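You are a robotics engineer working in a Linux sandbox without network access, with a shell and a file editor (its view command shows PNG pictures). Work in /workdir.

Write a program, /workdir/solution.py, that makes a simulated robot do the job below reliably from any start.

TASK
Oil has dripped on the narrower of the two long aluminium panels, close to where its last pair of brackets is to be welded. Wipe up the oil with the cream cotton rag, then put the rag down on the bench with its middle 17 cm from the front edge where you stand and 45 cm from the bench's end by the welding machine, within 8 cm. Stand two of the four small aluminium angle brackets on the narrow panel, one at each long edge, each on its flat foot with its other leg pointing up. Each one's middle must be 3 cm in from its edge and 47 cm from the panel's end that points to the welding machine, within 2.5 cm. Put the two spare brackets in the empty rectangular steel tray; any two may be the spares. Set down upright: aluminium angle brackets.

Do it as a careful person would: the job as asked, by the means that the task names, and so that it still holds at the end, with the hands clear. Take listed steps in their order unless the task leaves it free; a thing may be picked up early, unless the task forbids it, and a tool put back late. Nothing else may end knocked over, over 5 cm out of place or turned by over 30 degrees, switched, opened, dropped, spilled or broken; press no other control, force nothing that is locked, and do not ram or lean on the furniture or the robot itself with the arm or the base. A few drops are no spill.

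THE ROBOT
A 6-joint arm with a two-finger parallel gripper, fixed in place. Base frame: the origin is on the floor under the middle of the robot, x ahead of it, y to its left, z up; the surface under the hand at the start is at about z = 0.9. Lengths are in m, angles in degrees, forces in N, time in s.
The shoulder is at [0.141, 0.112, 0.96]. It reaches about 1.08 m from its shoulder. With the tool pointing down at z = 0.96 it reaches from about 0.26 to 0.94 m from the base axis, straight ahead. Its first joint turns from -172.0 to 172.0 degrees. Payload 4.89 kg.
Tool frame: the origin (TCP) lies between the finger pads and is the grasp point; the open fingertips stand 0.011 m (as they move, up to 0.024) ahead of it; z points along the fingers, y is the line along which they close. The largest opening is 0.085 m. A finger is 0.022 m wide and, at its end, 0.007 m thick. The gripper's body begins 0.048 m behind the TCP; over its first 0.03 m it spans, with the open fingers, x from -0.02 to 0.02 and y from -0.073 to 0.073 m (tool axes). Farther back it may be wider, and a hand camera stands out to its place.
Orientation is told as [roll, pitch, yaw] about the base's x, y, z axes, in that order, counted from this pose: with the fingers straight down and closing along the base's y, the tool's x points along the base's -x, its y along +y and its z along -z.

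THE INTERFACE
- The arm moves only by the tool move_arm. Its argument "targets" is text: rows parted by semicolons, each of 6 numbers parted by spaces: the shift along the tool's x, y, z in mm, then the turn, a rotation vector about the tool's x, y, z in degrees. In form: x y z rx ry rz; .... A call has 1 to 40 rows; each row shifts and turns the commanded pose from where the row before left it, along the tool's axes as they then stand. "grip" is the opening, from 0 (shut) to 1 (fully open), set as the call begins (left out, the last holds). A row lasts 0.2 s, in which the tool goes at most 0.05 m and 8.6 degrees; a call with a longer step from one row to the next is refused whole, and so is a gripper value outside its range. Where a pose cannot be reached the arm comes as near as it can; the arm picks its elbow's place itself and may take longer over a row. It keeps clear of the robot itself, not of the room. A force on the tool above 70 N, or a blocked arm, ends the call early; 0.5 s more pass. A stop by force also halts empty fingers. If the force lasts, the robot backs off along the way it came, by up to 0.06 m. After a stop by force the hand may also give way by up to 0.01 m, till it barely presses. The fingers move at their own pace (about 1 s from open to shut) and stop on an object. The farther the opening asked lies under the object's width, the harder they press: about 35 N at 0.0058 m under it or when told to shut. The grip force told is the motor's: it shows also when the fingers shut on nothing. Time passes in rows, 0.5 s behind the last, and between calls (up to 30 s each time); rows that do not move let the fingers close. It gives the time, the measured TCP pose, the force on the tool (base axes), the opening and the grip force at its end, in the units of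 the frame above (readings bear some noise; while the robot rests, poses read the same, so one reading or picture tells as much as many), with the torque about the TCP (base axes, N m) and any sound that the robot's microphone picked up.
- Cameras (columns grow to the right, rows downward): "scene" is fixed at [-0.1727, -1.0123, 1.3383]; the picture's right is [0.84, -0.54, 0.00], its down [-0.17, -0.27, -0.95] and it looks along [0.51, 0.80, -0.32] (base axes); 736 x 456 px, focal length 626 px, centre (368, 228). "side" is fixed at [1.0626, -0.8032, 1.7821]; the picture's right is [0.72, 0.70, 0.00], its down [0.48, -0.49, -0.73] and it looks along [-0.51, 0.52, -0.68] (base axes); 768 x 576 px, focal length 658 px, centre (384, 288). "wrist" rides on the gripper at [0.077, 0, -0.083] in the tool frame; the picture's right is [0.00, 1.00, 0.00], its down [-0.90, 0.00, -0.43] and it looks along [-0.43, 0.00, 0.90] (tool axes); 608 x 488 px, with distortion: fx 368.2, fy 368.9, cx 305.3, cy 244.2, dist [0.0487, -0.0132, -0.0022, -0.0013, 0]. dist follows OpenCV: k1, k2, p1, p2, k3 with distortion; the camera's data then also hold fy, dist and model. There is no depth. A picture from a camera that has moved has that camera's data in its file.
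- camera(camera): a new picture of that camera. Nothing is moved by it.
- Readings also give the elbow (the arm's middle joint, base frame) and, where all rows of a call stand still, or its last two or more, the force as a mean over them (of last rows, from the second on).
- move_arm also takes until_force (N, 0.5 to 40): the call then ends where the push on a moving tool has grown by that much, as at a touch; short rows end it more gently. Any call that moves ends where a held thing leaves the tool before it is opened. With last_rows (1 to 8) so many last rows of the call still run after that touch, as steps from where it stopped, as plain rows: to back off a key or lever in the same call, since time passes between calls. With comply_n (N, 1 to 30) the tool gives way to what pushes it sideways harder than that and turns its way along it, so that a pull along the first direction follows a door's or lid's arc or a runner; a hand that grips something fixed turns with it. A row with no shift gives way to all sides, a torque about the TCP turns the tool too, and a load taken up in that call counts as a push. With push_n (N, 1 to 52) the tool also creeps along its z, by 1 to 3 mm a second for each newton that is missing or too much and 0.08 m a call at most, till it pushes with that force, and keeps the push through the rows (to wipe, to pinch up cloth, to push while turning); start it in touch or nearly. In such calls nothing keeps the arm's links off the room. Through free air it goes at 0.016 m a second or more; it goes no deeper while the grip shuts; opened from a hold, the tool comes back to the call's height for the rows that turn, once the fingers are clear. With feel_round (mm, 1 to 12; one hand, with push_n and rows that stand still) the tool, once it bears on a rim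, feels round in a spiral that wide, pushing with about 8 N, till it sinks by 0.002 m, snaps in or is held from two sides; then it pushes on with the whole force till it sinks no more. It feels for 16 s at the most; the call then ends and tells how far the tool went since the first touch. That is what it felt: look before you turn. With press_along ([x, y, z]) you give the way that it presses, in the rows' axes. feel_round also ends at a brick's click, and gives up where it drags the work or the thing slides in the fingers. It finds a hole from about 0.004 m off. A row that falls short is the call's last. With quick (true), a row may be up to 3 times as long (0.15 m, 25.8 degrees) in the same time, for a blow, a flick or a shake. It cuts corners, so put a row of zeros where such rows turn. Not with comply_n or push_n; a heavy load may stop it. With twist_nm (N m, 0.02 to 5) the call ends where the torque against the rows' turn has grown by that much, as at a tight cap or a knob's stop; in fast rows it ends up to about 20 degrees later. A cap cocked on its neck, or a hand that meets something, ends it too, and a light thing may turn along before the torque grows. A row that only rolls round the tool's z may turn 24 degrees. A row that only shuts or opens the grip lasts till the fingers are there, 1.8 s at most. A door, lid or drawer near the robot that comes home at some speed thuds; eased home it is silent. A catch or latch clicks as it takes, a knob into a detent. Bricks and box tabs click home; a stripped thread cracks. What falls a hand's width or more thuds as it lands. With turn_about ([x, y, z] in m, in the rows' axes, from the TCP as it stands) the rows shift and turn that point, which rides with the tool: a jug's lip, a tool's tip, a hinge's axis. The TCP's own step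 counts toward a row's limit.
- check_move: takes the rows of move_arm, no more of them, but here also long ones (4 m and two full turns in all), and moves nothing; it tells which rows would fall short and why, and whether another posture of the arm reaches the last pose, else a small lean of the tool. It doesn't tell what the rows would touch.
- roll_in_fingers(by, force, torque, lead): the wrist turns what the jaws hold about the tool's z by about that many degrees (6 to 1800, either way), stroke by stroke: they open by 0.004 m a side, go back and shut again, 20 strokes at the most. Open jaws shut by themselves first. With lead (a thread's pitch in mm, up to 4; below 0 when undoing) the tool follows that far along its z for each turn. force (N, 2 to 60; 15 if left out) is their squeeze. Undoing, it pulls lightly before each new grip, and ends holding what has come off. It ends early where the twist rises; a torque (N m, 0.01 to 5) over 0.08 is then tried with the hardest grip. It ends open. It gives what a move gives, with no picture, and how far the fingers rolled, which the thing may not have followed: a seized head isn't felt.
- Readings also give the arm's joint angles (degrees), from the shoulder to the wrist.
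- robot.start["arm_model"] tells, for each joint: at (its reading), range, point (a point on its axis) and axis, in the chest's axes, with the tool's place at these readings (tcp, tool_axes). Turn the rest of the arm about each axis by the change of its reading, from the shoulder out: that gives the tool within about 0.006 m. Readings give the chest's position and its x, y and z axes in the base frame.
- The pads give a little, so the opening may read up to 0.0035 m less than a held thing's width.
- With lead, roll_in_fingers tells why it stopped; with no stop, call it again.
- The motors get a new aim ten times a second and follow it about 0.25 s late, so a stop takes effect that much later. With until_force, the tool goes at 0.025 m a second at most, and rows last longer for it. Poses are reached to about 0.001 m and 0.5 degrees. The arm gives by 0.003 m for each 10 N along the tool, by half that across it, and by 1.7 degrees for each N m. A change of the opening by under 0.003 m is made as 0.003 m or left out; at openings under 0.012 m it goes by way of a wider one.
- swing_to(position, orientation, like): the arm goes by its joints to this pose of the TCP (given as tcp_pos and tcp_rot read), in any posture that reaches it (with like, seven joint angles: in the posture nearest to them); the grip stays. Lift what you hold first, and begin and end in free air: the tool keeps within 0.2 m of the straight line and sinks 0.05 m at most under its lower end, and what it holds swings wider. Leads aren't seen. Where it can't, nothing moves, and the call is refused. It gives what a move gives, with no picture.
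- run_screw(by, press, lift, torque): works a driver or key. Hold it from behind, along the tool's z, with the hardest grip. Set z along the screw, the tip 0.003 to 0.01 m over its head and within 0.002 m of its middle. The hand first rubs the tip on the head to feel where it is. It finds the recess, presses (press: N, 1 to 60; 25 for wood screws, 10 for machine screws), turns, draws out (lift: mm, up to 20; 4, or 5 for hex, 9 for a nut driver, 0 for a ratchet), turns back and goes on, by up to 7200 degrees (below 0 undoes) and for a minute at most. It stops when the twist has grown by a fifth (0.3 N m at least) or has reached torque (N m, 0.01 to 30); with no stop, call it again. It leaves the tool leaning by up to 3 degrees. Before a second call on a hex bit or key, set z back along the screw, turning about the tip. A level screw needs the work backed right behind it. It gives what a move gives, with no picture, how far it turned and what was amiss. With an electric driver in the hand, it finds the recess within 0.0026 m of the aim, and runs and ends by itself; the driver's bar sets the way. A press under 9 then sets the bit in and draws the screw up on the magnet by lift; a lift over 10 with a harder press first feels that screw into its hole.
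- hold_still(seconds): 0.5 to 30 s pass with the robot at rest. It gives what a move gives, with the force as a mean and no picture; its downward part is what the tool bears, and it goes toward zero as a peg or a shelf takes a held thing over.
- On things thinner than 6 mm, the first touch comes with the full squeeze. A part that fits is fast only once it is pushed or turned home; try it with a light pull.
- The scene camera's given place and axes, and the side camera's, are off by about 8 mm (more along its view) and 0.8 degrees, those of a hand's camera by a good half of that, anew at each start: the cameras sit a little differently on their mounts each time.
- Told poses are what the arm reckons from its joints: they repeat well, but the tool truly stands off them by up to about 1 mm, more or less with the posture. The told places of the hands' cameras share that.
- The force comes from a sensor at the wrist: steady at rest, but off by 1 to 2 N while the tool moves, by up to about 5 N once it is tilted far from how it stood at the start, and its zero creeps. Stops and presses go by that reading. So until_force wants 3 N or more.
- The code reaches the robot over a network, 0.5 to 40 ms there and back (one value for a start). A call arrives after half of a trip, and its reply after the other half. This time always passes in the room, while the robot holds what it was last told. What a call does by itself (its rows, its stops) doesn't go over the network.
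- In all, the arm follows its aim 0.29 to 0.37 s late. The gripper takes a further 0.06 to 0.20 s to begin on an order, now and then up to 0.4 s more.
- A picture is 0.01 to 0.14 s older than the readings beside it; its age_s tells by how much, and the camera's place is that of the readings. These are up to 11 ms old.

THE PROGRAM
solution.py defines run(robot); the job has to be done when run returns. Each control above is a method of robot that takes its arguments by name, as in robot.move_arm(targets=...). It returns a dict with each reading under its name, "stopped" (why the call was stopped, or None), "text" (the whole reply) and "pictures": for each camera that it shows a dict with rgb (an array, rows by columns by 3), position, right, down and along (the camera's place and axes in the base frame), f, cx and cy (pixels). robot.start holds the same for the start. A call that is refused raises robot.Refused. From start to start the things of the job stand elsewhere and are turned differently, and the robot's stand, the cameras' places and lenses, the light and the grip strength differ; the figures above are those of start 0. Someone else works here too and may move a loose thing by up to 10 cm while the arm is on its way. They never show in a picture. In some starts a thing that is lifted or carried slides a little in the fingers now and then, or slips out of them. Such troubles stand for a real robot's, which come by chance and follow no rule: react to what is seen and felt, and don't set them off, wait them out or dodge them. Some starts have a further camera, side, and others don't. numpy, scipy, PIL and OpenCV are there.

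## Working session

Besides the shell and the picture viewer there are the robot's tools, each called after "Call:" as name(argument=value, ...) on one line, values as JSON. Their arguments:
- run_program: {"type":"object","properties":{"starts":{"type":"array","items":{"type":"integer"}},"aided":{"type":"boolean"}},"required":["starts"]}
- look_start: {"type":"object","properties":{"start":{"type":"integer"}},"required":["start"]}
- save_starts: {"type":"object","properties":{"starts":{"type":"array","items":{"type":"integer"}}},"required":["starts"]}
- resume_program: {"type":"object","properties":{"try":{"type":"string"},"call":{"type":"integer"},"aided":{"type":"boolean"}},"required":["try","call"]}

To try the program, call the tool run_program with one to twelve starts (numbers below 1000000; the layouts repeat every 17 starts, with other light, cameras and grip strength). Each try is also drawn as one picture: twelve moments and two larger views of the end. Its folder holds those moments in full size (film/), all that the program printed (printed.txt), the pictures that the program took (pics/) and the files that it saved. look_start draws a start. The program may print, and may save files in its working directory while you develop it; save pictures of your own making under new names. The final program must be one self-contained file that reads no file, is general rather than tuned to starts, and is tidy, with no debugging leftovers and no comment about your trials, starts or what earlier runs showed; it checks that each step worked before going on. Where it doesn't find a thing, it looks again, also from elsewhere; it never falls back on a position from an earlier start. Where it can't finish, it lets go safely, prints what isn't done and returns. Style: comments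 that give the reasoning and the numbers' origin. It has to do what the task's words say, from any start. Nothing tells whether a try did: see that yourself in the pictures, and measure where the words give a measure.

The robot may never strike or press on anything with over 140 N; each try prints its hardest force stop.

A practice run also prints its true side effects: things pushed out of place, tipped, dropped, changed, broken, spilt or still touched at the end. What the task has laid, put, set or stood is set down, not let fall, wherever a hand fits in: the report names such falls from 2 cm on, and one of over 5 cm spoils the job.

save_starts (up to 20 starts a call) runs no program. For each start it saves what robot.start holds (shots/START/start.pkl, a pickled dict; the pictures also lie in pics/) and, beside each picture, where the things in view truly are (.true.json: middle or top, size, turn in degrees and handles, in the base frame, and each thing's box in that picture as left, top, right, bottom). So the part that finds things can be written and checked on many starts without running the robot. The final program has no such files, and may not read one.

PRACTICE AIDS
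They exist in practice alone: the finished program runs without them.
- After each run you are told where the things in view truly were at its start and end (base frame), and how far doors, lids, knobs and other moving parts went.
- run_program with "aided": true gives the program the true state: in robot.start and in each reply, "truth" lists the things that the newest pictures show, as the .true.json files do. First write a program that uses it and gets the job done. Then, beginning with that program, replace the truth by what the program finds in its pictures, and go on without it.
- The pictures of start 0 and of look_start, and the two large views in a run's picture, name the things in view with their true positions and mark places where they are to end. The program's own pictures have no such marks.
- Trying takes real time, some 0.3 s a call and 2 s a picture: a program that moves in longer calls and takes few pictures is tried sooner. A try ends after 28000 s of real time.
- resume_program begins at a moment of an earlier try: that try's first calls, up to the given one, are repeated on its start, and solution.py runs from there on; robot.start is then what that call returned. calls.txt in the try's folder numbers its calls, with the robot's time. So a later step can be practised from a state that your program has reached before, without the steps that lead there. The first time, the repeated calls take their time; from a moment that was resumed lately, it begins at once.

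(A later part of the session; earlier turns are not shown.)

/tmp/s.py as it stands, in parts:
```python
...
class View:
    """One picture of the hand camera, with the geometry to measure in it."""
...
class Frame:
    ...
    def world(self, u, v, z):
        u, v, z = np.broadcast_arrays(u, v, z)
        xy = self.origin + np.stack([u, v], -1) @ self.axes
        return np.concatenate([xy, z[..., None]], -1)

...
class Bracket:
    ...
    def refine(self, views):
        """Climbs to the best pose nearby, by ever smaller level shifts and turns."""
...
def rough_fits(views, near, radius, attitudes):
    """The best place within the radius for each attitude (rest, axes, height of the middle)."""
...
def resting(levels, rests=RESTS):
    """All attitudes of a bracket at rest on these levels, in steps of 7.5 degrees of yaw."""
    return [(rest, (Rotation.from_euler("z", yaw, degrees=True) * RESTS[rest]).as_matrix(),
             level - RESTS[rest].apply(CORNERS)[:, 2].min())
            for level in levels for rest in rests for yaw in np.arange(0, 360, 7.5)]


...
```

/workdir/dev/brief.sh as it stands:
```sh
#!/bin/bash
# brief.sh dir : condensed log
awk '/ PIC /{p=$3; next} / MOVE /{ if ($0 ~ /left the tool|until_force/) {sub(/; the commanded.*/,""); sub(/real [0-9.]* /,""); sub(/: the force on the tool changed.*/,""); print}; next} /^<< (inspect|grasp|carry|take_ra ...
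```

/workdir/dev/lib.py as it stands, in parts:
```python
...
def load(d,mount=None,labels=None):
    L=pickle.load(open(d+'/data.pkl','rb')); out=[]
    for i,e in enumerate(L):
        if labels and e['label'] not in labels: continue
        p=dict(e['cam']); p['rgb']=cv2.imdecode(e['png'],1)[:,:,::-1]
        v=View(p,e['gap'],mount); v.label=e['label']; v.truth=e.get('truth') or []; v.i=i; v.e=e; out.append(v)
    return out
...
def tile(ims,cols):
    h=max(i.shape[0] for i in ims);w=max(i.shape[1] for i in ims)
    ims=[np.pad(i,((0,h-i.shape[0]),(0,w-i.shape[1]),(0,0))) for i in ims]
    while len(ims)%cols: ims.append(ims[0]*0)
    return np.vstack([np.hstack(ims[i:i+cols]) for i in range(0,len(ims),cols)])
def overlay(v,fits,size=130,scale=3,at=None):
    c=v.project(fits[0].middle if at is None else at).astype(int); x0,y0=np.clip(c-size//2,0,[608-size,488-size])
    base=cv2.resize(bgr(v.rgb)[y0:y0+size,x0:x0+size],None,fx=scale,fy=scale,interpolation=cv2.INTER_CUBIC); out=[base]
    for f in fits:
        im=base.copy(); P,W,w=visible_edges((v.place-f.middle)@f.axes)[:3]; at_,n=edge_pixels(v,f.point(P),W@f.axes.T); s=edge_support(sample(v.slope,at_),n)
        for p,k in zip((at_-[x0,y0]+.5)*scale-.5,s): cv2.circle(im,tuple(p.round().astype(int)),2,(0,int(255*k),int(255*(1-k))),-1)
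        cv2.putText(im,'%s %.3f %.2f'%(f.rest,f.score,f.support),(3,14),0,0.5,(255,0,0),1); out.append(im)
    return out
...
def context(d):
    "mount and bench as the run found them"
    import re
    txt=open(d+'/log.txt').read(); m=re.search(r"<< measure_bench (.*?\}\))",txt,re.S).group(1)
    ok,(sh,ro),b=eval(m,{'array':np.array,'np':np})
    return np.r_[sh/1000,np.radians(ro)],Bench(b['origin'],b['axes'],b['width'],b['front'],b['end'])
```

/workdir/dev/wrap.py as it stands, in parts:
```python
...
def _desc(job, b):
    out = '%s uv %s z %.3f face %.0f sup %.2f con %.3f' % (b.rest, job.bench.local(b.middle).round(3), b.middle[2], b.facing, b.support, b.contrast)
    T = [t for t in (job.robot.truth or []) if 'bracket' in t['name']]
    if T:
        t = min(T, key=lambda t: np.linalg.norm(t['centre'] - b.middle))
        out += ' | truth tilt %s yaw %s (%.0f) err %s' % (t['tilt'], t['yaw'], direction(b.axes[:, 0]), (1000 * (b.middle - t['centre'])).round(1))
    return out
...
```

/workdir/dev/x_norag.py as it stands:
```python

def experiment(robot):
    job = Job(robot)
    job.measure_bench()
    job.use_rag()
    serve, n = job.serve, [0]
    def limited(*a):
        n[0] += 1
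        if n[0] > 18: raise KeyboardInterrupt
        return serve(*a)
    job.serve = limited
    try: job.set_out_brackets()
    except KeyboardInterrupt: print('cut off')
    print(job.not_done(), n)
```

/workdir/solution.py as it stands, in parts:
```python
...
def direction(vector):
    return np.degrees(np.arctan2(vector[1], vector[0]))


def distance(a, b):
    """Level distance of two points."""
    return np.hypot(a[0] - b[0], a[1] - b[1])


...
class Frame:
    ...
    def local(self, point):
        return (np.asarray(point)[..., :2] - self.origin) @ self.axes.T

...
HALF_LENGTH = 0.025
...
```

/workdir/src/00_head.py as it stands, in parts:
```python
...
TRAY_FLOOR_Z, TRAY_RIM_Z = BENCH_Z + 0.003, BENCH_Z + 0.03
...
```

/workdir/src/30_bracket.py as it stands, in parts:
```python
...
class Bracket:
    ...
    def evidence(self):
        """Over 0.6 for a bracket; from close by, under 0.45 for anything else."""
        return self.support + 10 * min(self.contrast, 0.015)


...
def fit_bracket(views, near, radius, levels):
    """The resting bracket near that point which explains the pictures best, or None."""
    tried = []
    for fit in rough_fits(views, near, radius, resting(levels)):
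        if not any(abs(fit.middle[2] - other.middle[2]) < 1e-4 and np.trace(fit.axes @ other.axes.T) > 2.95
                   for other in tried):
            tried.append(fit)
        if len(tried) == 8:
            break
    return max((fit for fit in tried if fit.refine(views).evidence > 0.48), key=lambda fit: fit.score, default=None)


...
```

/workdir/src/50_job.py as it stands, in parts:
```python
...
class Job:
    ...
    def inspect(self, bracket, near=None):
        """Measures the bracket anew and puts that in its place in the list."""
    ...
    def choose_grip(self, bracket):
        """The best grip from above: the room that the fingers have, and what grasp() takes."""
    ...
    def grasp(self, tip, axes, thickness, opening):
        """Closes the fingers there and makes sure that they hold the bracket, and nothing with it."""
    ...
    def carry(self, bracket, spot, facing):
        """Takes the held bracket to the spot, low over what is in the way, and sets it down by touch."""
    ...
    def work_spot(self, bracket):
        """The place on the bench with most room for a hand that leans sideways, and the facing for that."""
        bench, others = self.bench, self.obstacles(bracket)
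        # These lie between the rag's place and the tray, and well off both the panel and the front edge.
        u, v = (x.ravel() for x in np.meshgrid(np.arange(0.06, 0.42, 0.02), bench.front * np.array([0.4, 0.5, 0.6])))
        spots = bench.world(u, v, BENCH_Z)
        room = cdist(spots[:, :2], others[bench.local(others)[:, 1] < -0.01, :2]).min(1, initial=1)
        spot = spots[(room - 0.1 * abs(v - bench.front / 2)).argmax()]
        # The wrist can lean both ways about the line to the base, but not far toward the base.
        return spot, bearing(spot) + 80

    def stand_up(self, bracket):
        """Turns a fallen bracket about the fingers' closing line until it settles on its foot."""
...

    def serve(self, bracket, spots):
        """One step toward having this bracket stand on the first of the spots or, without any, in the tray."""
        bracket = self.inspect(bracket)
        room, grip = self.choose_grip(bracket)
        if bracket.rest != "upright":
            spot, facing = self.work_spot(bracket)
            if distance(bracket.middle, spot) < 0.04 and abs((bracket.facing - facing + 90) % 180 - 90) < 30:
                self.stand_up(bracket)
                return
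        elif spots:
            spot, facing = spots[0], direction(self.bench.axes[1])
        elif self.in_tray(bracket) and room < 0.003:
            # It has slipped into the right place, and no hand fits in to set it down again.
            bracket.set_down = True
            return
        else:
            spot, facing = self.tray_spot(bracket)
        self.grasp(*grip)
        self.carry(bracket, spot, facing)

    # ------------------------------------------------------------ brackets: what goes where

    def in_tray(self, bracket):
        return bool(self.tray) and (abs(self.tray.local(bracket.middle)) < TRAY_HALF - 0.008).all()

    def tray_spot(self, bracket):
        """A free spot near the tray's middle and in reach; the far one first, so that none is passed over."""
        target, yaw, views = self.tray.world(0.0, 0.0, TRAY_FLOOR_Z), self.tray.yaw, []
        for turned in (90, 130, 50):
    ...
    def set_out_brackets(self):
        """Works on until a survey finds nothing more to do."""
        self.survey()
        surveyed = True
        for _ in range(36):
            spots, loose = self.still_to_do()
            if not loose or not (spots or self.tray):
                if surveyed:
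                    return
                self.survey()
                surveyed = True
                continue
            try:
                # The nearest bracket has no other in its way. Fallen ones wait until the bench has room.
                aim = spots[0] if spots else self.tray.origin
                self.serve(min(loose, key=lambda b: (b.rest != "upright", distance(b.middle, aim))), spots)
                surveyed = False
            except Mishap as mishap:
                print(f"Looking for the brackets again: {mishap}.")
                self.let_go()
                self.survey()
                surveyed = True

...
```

```bash
cd /workdir; for d in runs/015_start27 runs/016_start29; do bash dev/brief.sh $d | grep -v "^p[0-9]*      \|MOVE\|measure_bench\|0.7071" | sed 's/ | truth/ |/;s/<< //;s/ yaw .* err/ err/' | cut -c1-130; echo; done
```

```text
p12 look_for_rag [array([ 0.08 , -0.183]), array([ 0.08 , -0.181])]
p14 look_for_rag [array([-0.088, -0.184]), array([-0.1  , -0.142])]
p21 measure upright uv [ 0.698 -0.214] z 0.916 face -30 sup 0.67 con 0.029 | tilt 82 err [ 0.4 -0.2  1.5]
p21 survey 
p23 measure upright uv [ 0.648 -0.238] z 0.916 face -143 sup 0.63 con 0.027 | tilt 0 err [-0.1  0.5 -0.5]
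p23 choose_grip room -0.001 thick (0.05, 0.07200000000000001)
p23 !! grasp the fingers met something on the way down
p28 survey 
p30 measure on its leg uv [ 0.33  -0.044] z 0.911 face 115 sup 0.78 con 0.032 | tilt 82 err [-0.7  0.8  0.2]
p30 choose_grip room 0.010 thick (0.05, 0.07200000000000001)
p32 measure on its leg uv [ 0.4   -0.213] z 0.911 face 62 sup 0.71 con 0.026 | tilt 82 err [-0.3  0.7  0.2]
p34 measure upright uv [ 0.648 -0.238] z 0.916 face -144 sup 0.61 con 0.027 | tilt 0 err [-0.2  0.5 -0.5]
p34 choose_grip room 0.001 thick (0.05, 0.07200000000000001)
p36 measure upright uv [0.471 0.117] z 0.939 face 136 sup 0.53 con 0.016 | tilt 0 err [-0.1  0.8  0.5]
p38 measure upright uv [ 0.698 -0.214] z 0.916 face -29 sup 0.69 con 0.029 | tilt 82 err [ 0.2 -0.   1.5]
p38 choose_grip room 0.013 thick (0.05, 0.07200000000000001)
p40 measure on its leg uv [0.47  0.028] z 0.936 face 135 sup 0.59 con 0.016 | tilt 82 err [-0.7  1.8  0.2]
p42 measure on its leg uv [0.47  0.028] z 0.936 face 135 sup 0.59 con 0.016 | tilt 82 err [-0.4  1.3  0.2]
p42 choose_grip room 0.037 thick (0.003, 0.024999999999999998)
p44 measure on its leg uv [ 0.12  -0.212] z 0.911 face 29 sup 0.71 con 0.032 | tilt 82 err [-0.7  1.2  0.2]
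p46 measure on its leg uv [ 0.4   -0.213] z 0.911 face 62 sup 0.73 con 0.026 | tilt 82 err [-0.1  0.5  0.2]
p46 choose_grip room 0.154 thick (0.003, 0.024999999999999998)
p48 measure upright uv [ 0.393 -0.21 ] z 0.913 face 62 sup 0.58 con 0.024 | tilt 0 err [-1.   0.5  0.5]
p48 stand_up 
p50 measure upright uv [ 0.392 -0.211] z 0.913 face 62 sup 0.64 con 0.025 | tilt 0 err [-1.2  0.4  0.5]
p50 choose_grip room 0.156 thick (0.006, 0.027999999999999997)
p52 measure upright uv [0.47 0.03] z 0.939 face 135 sup 0.56 con 0.014 | tilt 0 err [-0.3  1.2  0.5]
p54 measure heel up uv [ 0.205 -0.06 ] z 0.903 face -50 sup 0.59 con 0.013 | tilt 130 err [-0.1  1.2 -0.4]
p54 choose_grip room 0.045 thick (0.05, 0.07200000000000001)
p56 measure heel up uv [ 0.38  -0.141] z 0.903 face -123 sup 0.61 con 0.012 | tilt 130 err [-1.1  0.7 -0.4]
p58 measure heel up uv [ 0.38  -0.142] z 0.903 face -123 sup 0.62 con 0.012 | tilt 130 err [-1.4  0.7 -0.4]
p58 choose_grip room 0.076 thick (0.05, 0.07200000000000001)
p60 measure on its leg uv [ 0.415 -0.148] z 0.911 face 57 sup 0.73 con 0.028 | tilt 82 err [-0.3 -0.3  0.2]
p60 stand_up 
p62 measure on its leg uv [ 0.415 -0.148] z 0.911 face 57 sup 0.72 con 0.026 | tilt 82 err [-0.3  0.   0.2]
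p62 choose_grip room 0.109 thick (0.003, 0.024999999999999998)
p64 measure upright uv [ 0.406 -0.146] z 0.913 face 57 sup 0.58 con 0.025 | tilt 0 err [-0.2  0.7  0.5]
p64 stand_up 
p66 measure upright uv [ 0.406 -0.147] z 0.913 face 57 sup 0.60 con 0.026 | tilt 0 err [-0.4  0.6  0.5]
p66 choose_grip room 0.112 thick (0.006, 0.027999999999999997)
p69 measure upright uv [ 0.78  -0.242] z 0.916 face 46 sup 0.65 con 0.022 | tilt 0 err [ 0.6  0.2 -0.5]
p71 measure on its leg uv [ 0.12  -0.211] z 0.911 face 29 sup 0.72 con 0.032 | tilt 82 err [-0.6  1.2  0.2]
p71 choose_grip room 0.083 thick (0.003, 0.024999999999999998)
p71 !! carry the fingers have lost their hold
p76 survey 
p78 measure on its leg uv [ 0.12  -0.212] z 0.911 face 29 sup 0.73 con 0.032 | tilt 82 err [-0.6  0.9  0.2]
p78 choose_grip room 0.083 thick (0.003, 0.024999999999999998)
p80 measure on its leg uv [ 0.301 -0.177] z 0.911 face 50 sup 0.67 con 0.027 | tilt 82 err [-0.4  0.9  0.2]
p82 measure on its leg uv [ 0.301 -0.178] z 0.911 face 50 sup 0.68 con 0.026 | tilt 82 err [-0.8  1.2  0.2]
p82 choose_grip room 0.152 thick (0.003, 0.024999999999999998)
p84 measure upright uv [ 0.294 -0.177] z 0.913 face 50 sup 0.58 con 0.026 | tilt 0 err [-0.2  0.5  0.5]
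p84 stand_up 
p86 measure upright uv [ 0.293 -0.177] z 0.913 face 49 sup 0.61 con 0.027 | tilt 0 err [-0.4  0.5  0.5]
p86 choose_grip room 0.154 thick (0.006, 0.027999999999999997)
p89 measure upright uv [ 0.715 -0.242] z 0.916 face 47 sup 0.67 con 0.026 | tilt 0 err [-0.2  0.6 -0.5]
p94 survey 

p12 look_for_rag [array([ 0.082, -0.186]), array([ 0.083, -0.18 ])]
p13 look_for_rag [array([-0.123, -0.195]), array([-0.133, -0.186])]
p20 measure on its leg uv [ 0.729 -0.345] z 0.911 face 149 sup 0.76 con 0.034 | tilt 82 err [-0.2  0.6  0.2]
p22 measure on its leg uv [ 0.751 -0.143] z 0.914 face -11 sup 0.61 con 0.038 | tilt 82 err [ 0.4  1.1 -0.8]
p24 measure on the other end uv [ 0.157 -0.033] z 0.925 face -113 sup 0.52 con 0.007 | tilt 90 err [ 0.5 -0.2  0. ]
p24 survey 
p26 measure on its leg uv [ 0.306 -0.017] z 0.911 face 136 sup 0.71 con 0.028 | tilt 82 err [ 0.2 -0.5  0.2]
p26 choose_grip room 0.003 thick (0.05, 0.07200000000000001)
p28 measure on its leg uv [ 0.381 -0.215] z 0.911 face 71 sup 0.73 con 0.033 | tilt 82 err [0.1 0.2 0.2]
p30 measure on its leg uv [ 0.382 -0.215] z 0.911 face 71 sup 0.73 con 0.034 | tilt 82 err [0.3 0.7 0.2]
p30 choose_grip room 0.141 thick (0.003, 0.024999999999999998)
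p32 measure upright uv [ 0.375 -0.211] z 0.913 face 71 sup 0.58 con 0.028 | tilt 0 err [0.2 0.  0.5]
p32 stand_up 
p34 measure upright uv [ 0.375 -0.211] z 0.913 face 71 sup 0.61 con 0.028 | tilt 0 err [ 0.2 -0.2  0.5]
p34 choose_grip room 0.145 thick (0.006, 0.027999999999999997)
p36 measure upright uv [0.47  0.118] z 0.939 face 134 sup 0.51 con 0.016 | tilt 0 err [0.9 0.7 0.5]
p38 measure on the other end uv [ 0.157 -0.033] z 0.925 face -111 sup 0.47 con 0.005 | tilt 90 err [0.8 0.2 0. ]
p38 choose_grip room 0.156 thick (0.006, 0.027999999999999997)
p40 measure on the other end uv [ 0.301 -0.178] z 0.925 face -119 sup 0.47 con 0.002 | tilt 90 err [0.1 0.2 0. ]
p42 measure on the other end uv [ 0.301 -0.178] z 0.925 face -121 sup 0.47 con 0.006 | tilt 90 err [0.5 0.4 0. ]
p42 choose_grip room 0.290 thick (0.006, 0.027999999999999997)
p44 measure upright uv [ 0.288 -0.174] z 0.913 face 149 sup 0.64 con 0.030 | tilt 0 err [0.2 0.5 0.5]
p44 stand_up 
p46 measure upright uv [ 0.288 -0.175] z 0.913 face 149 sup 0.64 con 0.031 | tilt 0 err [0.2 0.7 0.5]
p46 choose_grip room 0.127 thick (0.006, 0.027999999999999997)
p48 measure upright uv [0.471 0.03 ] z 0.939 face -46 sup 0.57 con 0.017 | tilt 0 err [0.5 0.2 0.5]
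p50 measure on its leg uv [ 0.751 -0.144] z 0.914 face -12 sup 0.61 con 0.034 | tilt 82 err [-0.2  1.6 -0.8]
p50 choose_grip room 0.022 thick (0.003, 0.024999999999999998)
p52 measure on its leg uv [ 0.299 -0.18 ] z 0.911 face -121 sup 0.62 con 0.033 | tilt 82 err [0.8 0.5 0.2]
p54 measure on its leg uv [ 0.73  -0.345] z 0.911 face 149 sup 0.73 con 0.033 | tilt 82 err [-0.1  0.9  0.2]
p54 choose_grip room 0.009 thick (0.003, 0.024999999999999998)
p56 measure on its leg uv [ 0.121 -0.145] z 0.911 face 34 sup 0.69 con 0.031 | tilt 82 err [0.3 0.7 0.2]
p58 measure on its leg uv [ 0.3  -0.18] z 0.911 face -121 sup 0.62 con 0.033 | tilt 82 err [1.1 0.8 0.2]
p58 choose_grip room 0.137 thick (0.003, 0.024999999999999998)
p60 measure on its leg uv [ 0.4   -0.143] z 0.911 face -113 sup 0.63 con 0.034 | tilt 82 err [0.7 1.  0.2]
p62 measure on its leg uv [ 0.4   -0.143] z 0.911 face -112 sup 0.61 con 0.033 | tilt 82 err [1.  1.  0.2]
p62 choose_grip room 0.099 thick (0.003, 0.024999999999999998)
p64 measure upright uv [ 0.408 -0.146] z 0.913 face -114 sup 0.75 con 0.034 | tilt 0 err [0.7 0.4 0.5]
p64 stand_up 
p66 measure upright uv [ 0.408 -0.146] z 0.913 face -113 sup 0.74 con 0.035 | tilt 0 err [ 0.5 -0.   0.5]
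p66 choose_grip room 0.094 thick (0.006, 0.027999999999999997)
p69 measure upright uv [ 0.793 -0.141] z 0.916 face -12 sup 0.70 con 0.029 | tilt 0 err [ 0.8  0.8 -0.5]
p71 measure on its leg uv [ 0.121 -0.144] z 0.911 face 35 sup 0.69 con 0.030 | tilt 82 err [0.5 0.5 0.2]
p71 choose_grip room 0.113 thick (0.003, 0.024999999999999998)
p73 measure on its leg uv [ 0.3   -0.179] z 0.911 face 59 sup 0.69 con 0.033 | tilt 82 err [0.1 0.6 0.2]
p75 measure on its leg uv [ 0.301 -0.178] z 0.911 face 59 sup 0.68 con 0.033 | tilt 82 err [0.4 0.5 0.2]
p75 choose_grip room 0.131 thick (0.003, 0.024999999999999998)
p77 measure upright uv [ 0.292 -0.176] z 0.913 face 58 sup 0.55 con 0.027 | tilt 0 err [ 0.6 -0.1  0.5]
p77 stand_up 
p79 measure upright uv [ 0.292 -0.176] z 0.913 face 59 sup 0.59 con 0.028 | tilt 0 err [ 0.4 -0.1  0.5]
p79 choose_grip room 0.133 thick (0.006, 0.027999999999999997)
p82 measure upright uv [ 0.756 -0.194] z 0.916 face 169 sup 0.58 con 0.032 | tilt 0 err [ 0.2  0.8 -0.5]
p87 survey 
```

```bash
cd /workdir; grep -n -B7 "!! carry" runs/015_start27/log.txt | cut -c1-230; grep -n -B4 "!! grasp" runs/015_start27/log.txt | cut -c1-230; cat > dev/t_conf.py <<'E'
exec(open('/workdir/dev/lib.py').read())
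d='runs/015_start27'; mount,b=context(d); L=pickle.load(open(d+'/data.pkl','rb')); ims=[]
def view(e):
    p=dict(e['cam']); p['rgb']=cv2.imdecode(e['png'],1)[:,:,::-1]; return View(p,e['gap'],mount)
V=[view(L[i]) for i in (37,38)]; near=b.world(.698,-.214,.915)
F=[max((f.refine(V) for f in rough_fits(V,near,0.012,resting([TRAY_FLOOR_Z],[r]))[:4]),key=lambda f:f.score) for r in('upright','on its leg')]
for v in V: ims+=overlay(v,F,110,4)
cv2.imwrite('pics/e.jpg',tile(ims,3))
E
python dev/t_conf.py
```

```text
321-<< inspect 
322-<< choose_grip room 0.083 thick (0.003, 0.024999999999999998)
323-339 MOVE 2 {'grip': 0.29} t 574.2 real 2.3 [0.3399, -0.3682, 0.964] [0.2, -0.2, -61.0] F [-0.4, 0.7, 1.4] gap 0.0248 0.1  
324-340 MOVE 1 {'until_force': 4} t 576.0 real 2.7 [0.3399, -0.3685, 0.9331] [-0.3, -0.1, -60.5] F [0.1, 0.0, 1.0] gap 0.0248 0.0  
325-341 MOVE 1 {'grip': 0} t 577.5 real 2.5 [0.3404, -0.3685, 0.9351] [0.1, -0.2, -60.5] F [0.4, 0.9, 5.8] gap 0.0032 27.8  
326-<< grasp 
327-343 MOVE 11 {} t 578.9 real 2.7 [0.3663, -0.3577, 0.9857] [-0.5, -0.2, -57.4] F [0.1, 0.2, 1.5] gap 0.0 26.8 stopped in row 5: the held thing left the tool; the commanded pose is now the measured one 
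328:!! carry the fingers have lost their hold
70-<< inspect 
71-<< choose_grip room -0.001 thick (0.05, 0.07200000000000001)
72-97 MOVE 13 {'grip': 0.85} t 265.5 real 5.1 [0.7041, 0.0288, 0.9582] [0.1, -0.1, 36.5] F [-0.1, -0.1, 0.4] gap 0.0725 0.1  
73-98 MOVE 1 {'until_force': 4} t 267.0 real 2.6 [0.7043, 0.0286, 0.9441] [0.0, -0.1, 36.5] F [-0.1, 0.7, -0.5] gap 0.0725 0.2 stopped in row 1: the force on the tool changed by as much as was asked; the commanded pose now lies on
74:!! grasp the fingers met something on the way down
```

View /workdir/pics/e.jpg

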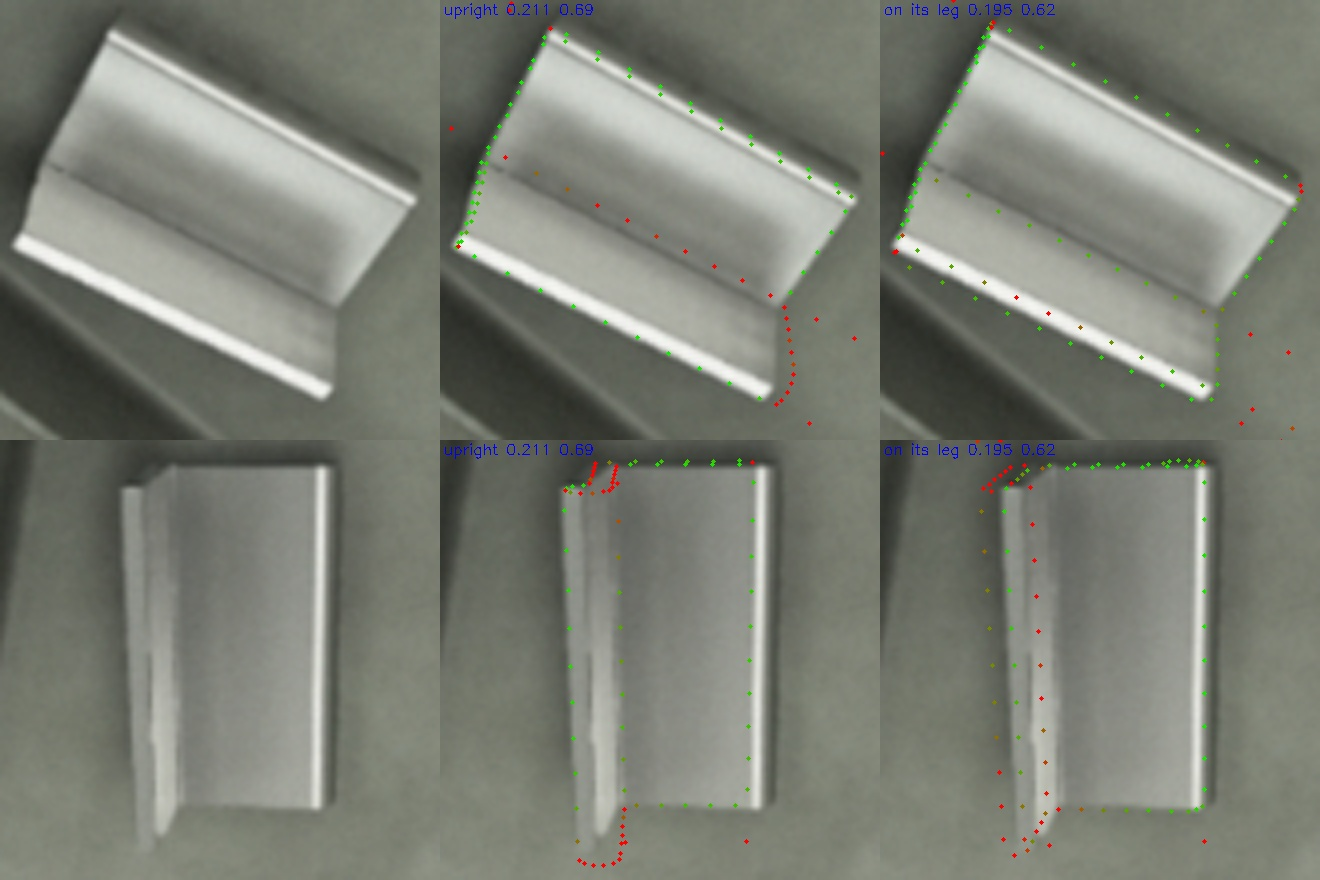

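```bash
cd /workdir; python - <<'E'
def sub(f,a,b):
    s=open(f).read(); assert s.count(a)==1,(f,a,s.count(a)); open(f,'w').write(s.replace(a,b))
J='src/50_job.py'
s=open(J).read()
a=s.index('    def serve'); b=s.index('    # ------------------------------------------------------------ brackets: what goes where')
s=s[:a]+'''    def serve(self, bracket, spots):
        """One step toward having this bracket stand on the first of the spots or, without any, in the tray."""
        bracket = self.inspect(bracket)
        room, (tip, axes, thickness, opening) = self.choose_grip(bracket)
        spot, facing = self.work_spot(bracket)
        if bracket.rest != "upright":
            if distance(bracket.middle, spot) < 0.04 and abs((bracket.facing - facing + 90) % 180 - 90) < 30:
                self.stand_up(bracket)
                return
        elif not spots and self.in_tray(bracket) and room < 0:
            # It has slipped into the right place, and no hand fits in to set it down again.
            bracket.set_down = True
            return
        elif thickness < HALF_LENGTH:
            # Upright and on its leg look much alike, but the bead between the fingers tells them apart.
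            # So one that can only be taken by its ends goes to the work spot first.
            spot, facing = (spots[0], direction(self.bench.axes[1])) if spots else self.tray_spot(bracket)
        self.grasp(tip, axes, thickness, opening)
        self.carry(bracket, spot, facing)

'''+s[b:]
open(J,'w').write(s)
sub(J,'''        room = cdist(spots[:, :2], others[bench.local(others)[:, 1] < -0.01, :2]).min(1, initial=1)
        spot = spots[(room - 0.1 * abs(v - bench.front / 2)).argmax()]
''','''        # The camera comes low 0.13 m from the fingertips; more room than 0.16 m is worth no longer way.
        room = cdist(spots[:, :2], others[bench.local(others)[:, 1] < -0.01, :2]).min(1, initial=0.16)
        spot = spots[(room - 0.1 * abs(v - bench.front / 2) - 0.1 * distance(spots.T, bracket.middle)).argmax()]
''')
sub(J,'''                # The nearest bracket has no other in its way. Fallen ones wait until the bench has room.
                aim = spots[0] if spots else self.tray.origin
                self.serve(min(loose, key=lambda b: (b.rest != "upright", distance(b.middle, aim))), spots)
''','''                # First comes one that blocks the goal. Fallen ones wait until the bench has room, one that
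                # is begun with is finished, and of the rest the nearest has no other in its way.
                aim = spots[0] if spots else self.tray.origin
                self.serve(min(loose, key=lambda b: (distance(b.middle, aim) > 0.07, b.rest != "upright",
                                                     not b.set_down, distance(b.middle, aim))), spots)
''')
E
cat src/*.py dev/x_norag.py dev/wrap.py > solution.py; python -c "import ast;ast.parse(open('solution.py').read())"
```

```text
(no output)
```

Call:
resume_program(try="runs/013_start26", call=218, aided=true)

```text
start 26: the program ran to its end; ended at 605 s after 319 calls; force stops 0; side effects: rag was laid on the spill, not wiped over it; picture: runs/017_start26/film.png
truly, at the start (base frame, m): cotton rag middle [0.27, -0.342, 0.901], its own corners [[0.186, -0.207, 0.901], [0.135, -0.419, 0.901], [0.349, -0.471, 0.901], [0.4, -0.259, 0.901]], 100% lying open; front strip on the welding bench top [0.304, -0.262, 0.9], turned -135.0 degrees; aluminium bracket middle [0.601, -0.015, 0.913], turned -135.0 degrees; narrow aluminium panel middle [1.458, 0.479, 0.913], turned -135.0 degrees; aluminium bracket middle [0.524, -0.126, 0.913], turned -155.0 degrees; aluminium bracket middle [0.494, 0.025, 0.913], turned 69.0 degrees; steel tray top [0.717, 0.212, 0.903], turned -83.0 degrees; aluminium bracket middle [0.319, -0.065, 0.913], turned -138.0 degrees; steel tray middle [0.717, 0.212, 0.915], turned -83.0 degrees
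truly, at the end (base frame, m): cotton rag middle [0.121, -0.475, 0.914], its own corners [[0.135, -0.413, 0.904], [0.102, -0.475, 0.901], [0.201, -0.505, 0.901], [0.174, -0.487, 0.901]], 27% lying open; front strip on the welding bench top [0.304, -0.262, 0.9], turned -135.0 degrees; aluminium bracket middle [0.76, -0.279, 0.938], turned 45.0 degrees; narrow aluminium panel middle [1.458, 0.479, 0.913], turned -135.0 degrees; aluminium bracket middle [0.699, -0.218, 0.938], turned -135.0 degrees; aluminium bracket middle [0.713, 0.249, 0.917], turned 7.0 degrees; steel tray top [0.717, 0.212, 0.903], turned -83.0 degrees; aluminium bracket middle [0.721, 0.185, 0.917], turned -173.0 degrees; scriber middle [0.719, -0.552, 0.929], turned -65.0 degrees
['wiping up the oil'] [10]
real 837
```

Call:
resume_program(try="runs/013_start21", call=160, aided=true)

```text
start 21: the program ran to its end; ended at 648 s after 414 calls; force stops 0; side effects: bracket tipped; bracket on the floor; bracket was dropped, not set down; rag was laid on the spill, not wiped over it; picture: runs/018_start21/film.png
truly, at the start (base frame, m): cotton rag middle [0.27, -0.342, 0.901], its own corners [[0.186, -0.207, 0.901], [0.135, -0.419, 0.901], [0.349, -0.471, 0.901], [0.4, -0.259, 0.901]], 100% lying open; front strip on the welding bench top [0.304, -0.262, 0.9], turned -135.0 degrees; aluminium bracket middle [0.649, -0.079, 0.913], turned -135.0 degrees; narrow aluminium panel middle [1.458, 0.479, 0.913], turned -135.0 degrees; aluminium bracket middle [0.532, -0.163, 0.913], turned -155.0 degrees; aluminium bracket middle [0.508, -0.013, 0.913], turned 52.0 degrees; steel tray top [0.663, 0.118, 0.903], turned 142.0 degrees; aluminium bracket middle [0.454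, -0.227, 0.913], turned 11.0 degrees; scouring pad middle [0.311, -0.636, 0.905], turned -50.0 degrees
truly, at the end (base frame, m): cotton rag middle [0.108, -0.491, 0.912], its own corners [[0.111, -0.402, 0.901], [0.088, -0.489, 0.901], [0.192, -0.539, 0.901], [0.159, -0.5, 0.902]], 29% lying open; front strip on the welding bench top [0.304, -0.262, 0.9], turned -135.0 degrees; aluminium bracket middle [0.76, -0.279, 0.938], turned -135.0 degrees; narrow aluminium panel middle [1.458, 0.479, 0.913], turned -135.0 degrees; aluminium bracket middle [0.699, -0.217, 0.938], turned 45.0 degrees; aluminium bracket middle [0.691, 0.098, 0.917], turned -127.0 degrees; steel tray top [0.663, 0.118, 0.903], turned 142.0 degrees; aluminium bracket middle [0.454, 0.298, 0.011], turned -71.0 degrees; scouring pad middle [0.311, -0.636, 0.905], turned -50.0 degrees
truly, parts that move: degreaser spray bottle trigger turns from 0 (shut) to 20 (open) degrees: -0 at the start, -0 to -0 on the way, -0 at the end
['wiping up the oil', 'standing two brackets in the tray'] [10]
real 1013
```

Call:
resume_program(try="runs/013_start25", call=159, aided=true)

```text
start 25: the program ran to its end; ended at 656 s after 420 calls; force stops 0; side effects: rag was laid on the spill, not wiped over it; picture: runs/019_start25/film.png
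truly, at the start (base frame, m): cotton rag middle [0.377, -0.377, 0.901], its own corners [[0.292, -0.242, 0.901], [0.241, -0.454, 0.901], [0.455, -0.506, 0.901], [0.506, -0.294, 0.901]], 100% lying open; front strip on the welding bench top [0.41, -0.297, 0.9], turned -135.0 degrees; aluminium bracket middle [0.652, -0.077, 0.913], turned -135.0 degrees; narrow aluminium panel middle [1.564, 0.444, 0.913], turned -135.0 degrees; aluminium bracket middle [0.614, -0.177, 0.913], turned -155.0 degrees; aluminium bracket middle [0.598, -0.066, 0.913], turned -137.0 degrees; steel tray top [0.828, 0.09, 0.903], turned 126.0 degrees; aluminium bracket middle [0.525, -0.054, 0.913], turned 50.0 degrees; scouring pad middle [0.417, -0.672, 0.905], turned -50.0 degrees
truly, at the end (base frame, m): cotton rag middle [0.231, -0.514, 0.912], its own corners [[0.242, -0.421, 0.901], [0.212, -0.512, 0.901], [0.305, -0.587, 0.901], [0.279, -0.526, 0.901]], 31% lying open; front strip on the welding bench top [0.41, -0.297, 0.9], turned -135.0 degrees; aluminium bracket middle [0.865, -0.315, 0.938], turned -135.0 degrees; narrow aluminium panel middle [1.564, 0.444, 0.913], turned -135.0 degrees; aluminium bracket middle [0.804, -0.253, 0.938], turned -135.0 degrees; aluminium bracket middle [0.81, 0.112, 0.917], turned 37.0 degrees; steel tray top [0.828, 0.09, 0.903], turned 126.0 degrees; aluminium bracket middle [0.848, 0.062, 0.917], turned -143.0 degrees; scriber middle [0.825, -0.588, 0.929], turned -65.0 degrees
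Looking for the brackets again: a bracket is not where it was.
['wiping up the oil'] [14]
real 1256
```

```bash
cd /workdir; bash dev/brief.sh runs/019_start25 | grep -v "MOVE\|measure_bench\|0.7071" | sed 's/ | truth/ |/;s/<< //;s/ yaw .* err/ err/' | cut -c1-130 | grep -B9 -A12 '!! inspect'; cat runs/01[5-9]_*/log.txt | grep "<< measure [a-z]" | sed 's/<< measure //;s/ uv.*sup/ /;s/con //;s/ | truth tilt / /;s/ yaw.*//' | awk '{n=NF; r=$1 $2; sub(/[0-9.]+$/,"",r); e=$(n-2)+10*($(n-1)>0.015?0.015:$(n-1)); k=r" truth"$n; c[k]++; if(!(k in m)||e<m[k])m[k]=e} END{for(k in c)print k,c[k],m[k]}'
```

```text
p22      upright uv [ 0.71  -0.283] z 0.913 face 85 sup 0.76 con 0.050 | tilt 82 err [ 0.3  2.2 -1.5]
p22      on its leg uv [ 0.182 -0.049] z 0.911 face 151 sup 0.75 con 0.039 | tilt 82 err [ 0.  -1.3  0.2]
p22      on its leg uv [ 0.43  -0.081] z 0.911 face -124 sup 0.64 con 0.031 | tilt 82 err [ 0.3 -0.6  0.2]
p22      upright uv [-0.075 -0.247] z 0.913 face -66 sup 0.37 con 0.012 | tilt 82 err [-321.9  -43.3    2.5]
p22      tray (array([0.828, 0.088]), -53)
p24 measure on its leg uv [ 0.708 -0.281] z 0.914 face -96 sup 0.61 con 0.024 | tilt 82 err [ 0.2  0.3 -0.8]
p24 choose_grip room 0.008 thick (0.003, 0.015)
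p26 measure on its leg uv [ 0.28  -0.216] z 0.911 face -127 sup 0.66 con 0.030 | tilt 82 err [-0.  -0.   0.2]
p28 measure None
p28 !! inspect a bracket is not where it was
p33 survey 
p33      on its leg uv [ 0.28  -0.216] z 0.911 face -127 sup 0.66 con 0.030 | tilt 82 err [-0.  -0.   0.2]
p33      on its leg uv [ 0.43  -0.081] z 0.911 face -124 sup 0.64 con 0.031 | tilt 82 err [ 0.3 -0.6  0.2]
p33      on its leg uv [ 0.182 -0.049] z 0.911 face 150 sup 0.74 con 0.039 | tilt 82 err [ 0.3 -1.4  0.2]
p33      on its leg uv [ 0.695 -0.23 ] z 0.911 face 51 sup 0.66 con 0.029 | tilt 82 err [-0.1 -1.3 -3.8]
p33      tray (array([0.828, 0.088]), -53)
p35 measure on its leg uv [ 0.28  -0.216] z 0.911 face -127 sup 0.67 con 0.029 | tilt 82 err [ 0.1 -0.3  0.2]
p35 choose_grip room 0.117 thick (0.003, 0.024999999999999998)
p37 measure upright uv [ 0.287 -0.216] z 0.913 face -128 sup 0.73 con 0.031 | tilt 0 err [-0.4 -0.9  0.5]
p37 stand_up 
p39 measure upright uv [ 0.287 -0.216] z 0.913 face -127 sup 0.74 con 0.030 | tilt 0 err [-0.2 -0.5  0.5]
p39 choose_grip room 0.118 thick (0.006, 0.027999999999999997)
upright truth0 56 0.66
onits truth82 62 0.68
upright truth82 3 0.49
onthe truth90 4 0.49
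heelup truth130 7 0.68
```

```bash
cd /workdir; python - <<'E'
def sub(f,a,b):
    s=open(f).read(); assert s.count(a)==1,(f,a,s.count(a)); open(f,'w').write(s.replace(a,b))
B='src/30_bracket.py'
sub(B,'''        """Over 0.6 for a bracket; from close by, under 0.45 for anything else."""
        return self.support + 10 * min(self.contrast, 0.015)
''','''        """About 0.6 and more for a bracket; from close by, under 0.5 for a scratch or a fold of cloth."""
        # On end it shows little more than its thin section.
        return self.support + 10 * min(self.contrast, 0.015) + 0.08 * ("end" in self.rest)
''')
sub(B,'evidence > 0.48','evidence > 0.54')
E
cat src/*.py dev/wrap.py > solution.py; python -c "import ast;ast.parse(open('solution.py').read())"
```

```text
(no output)
```

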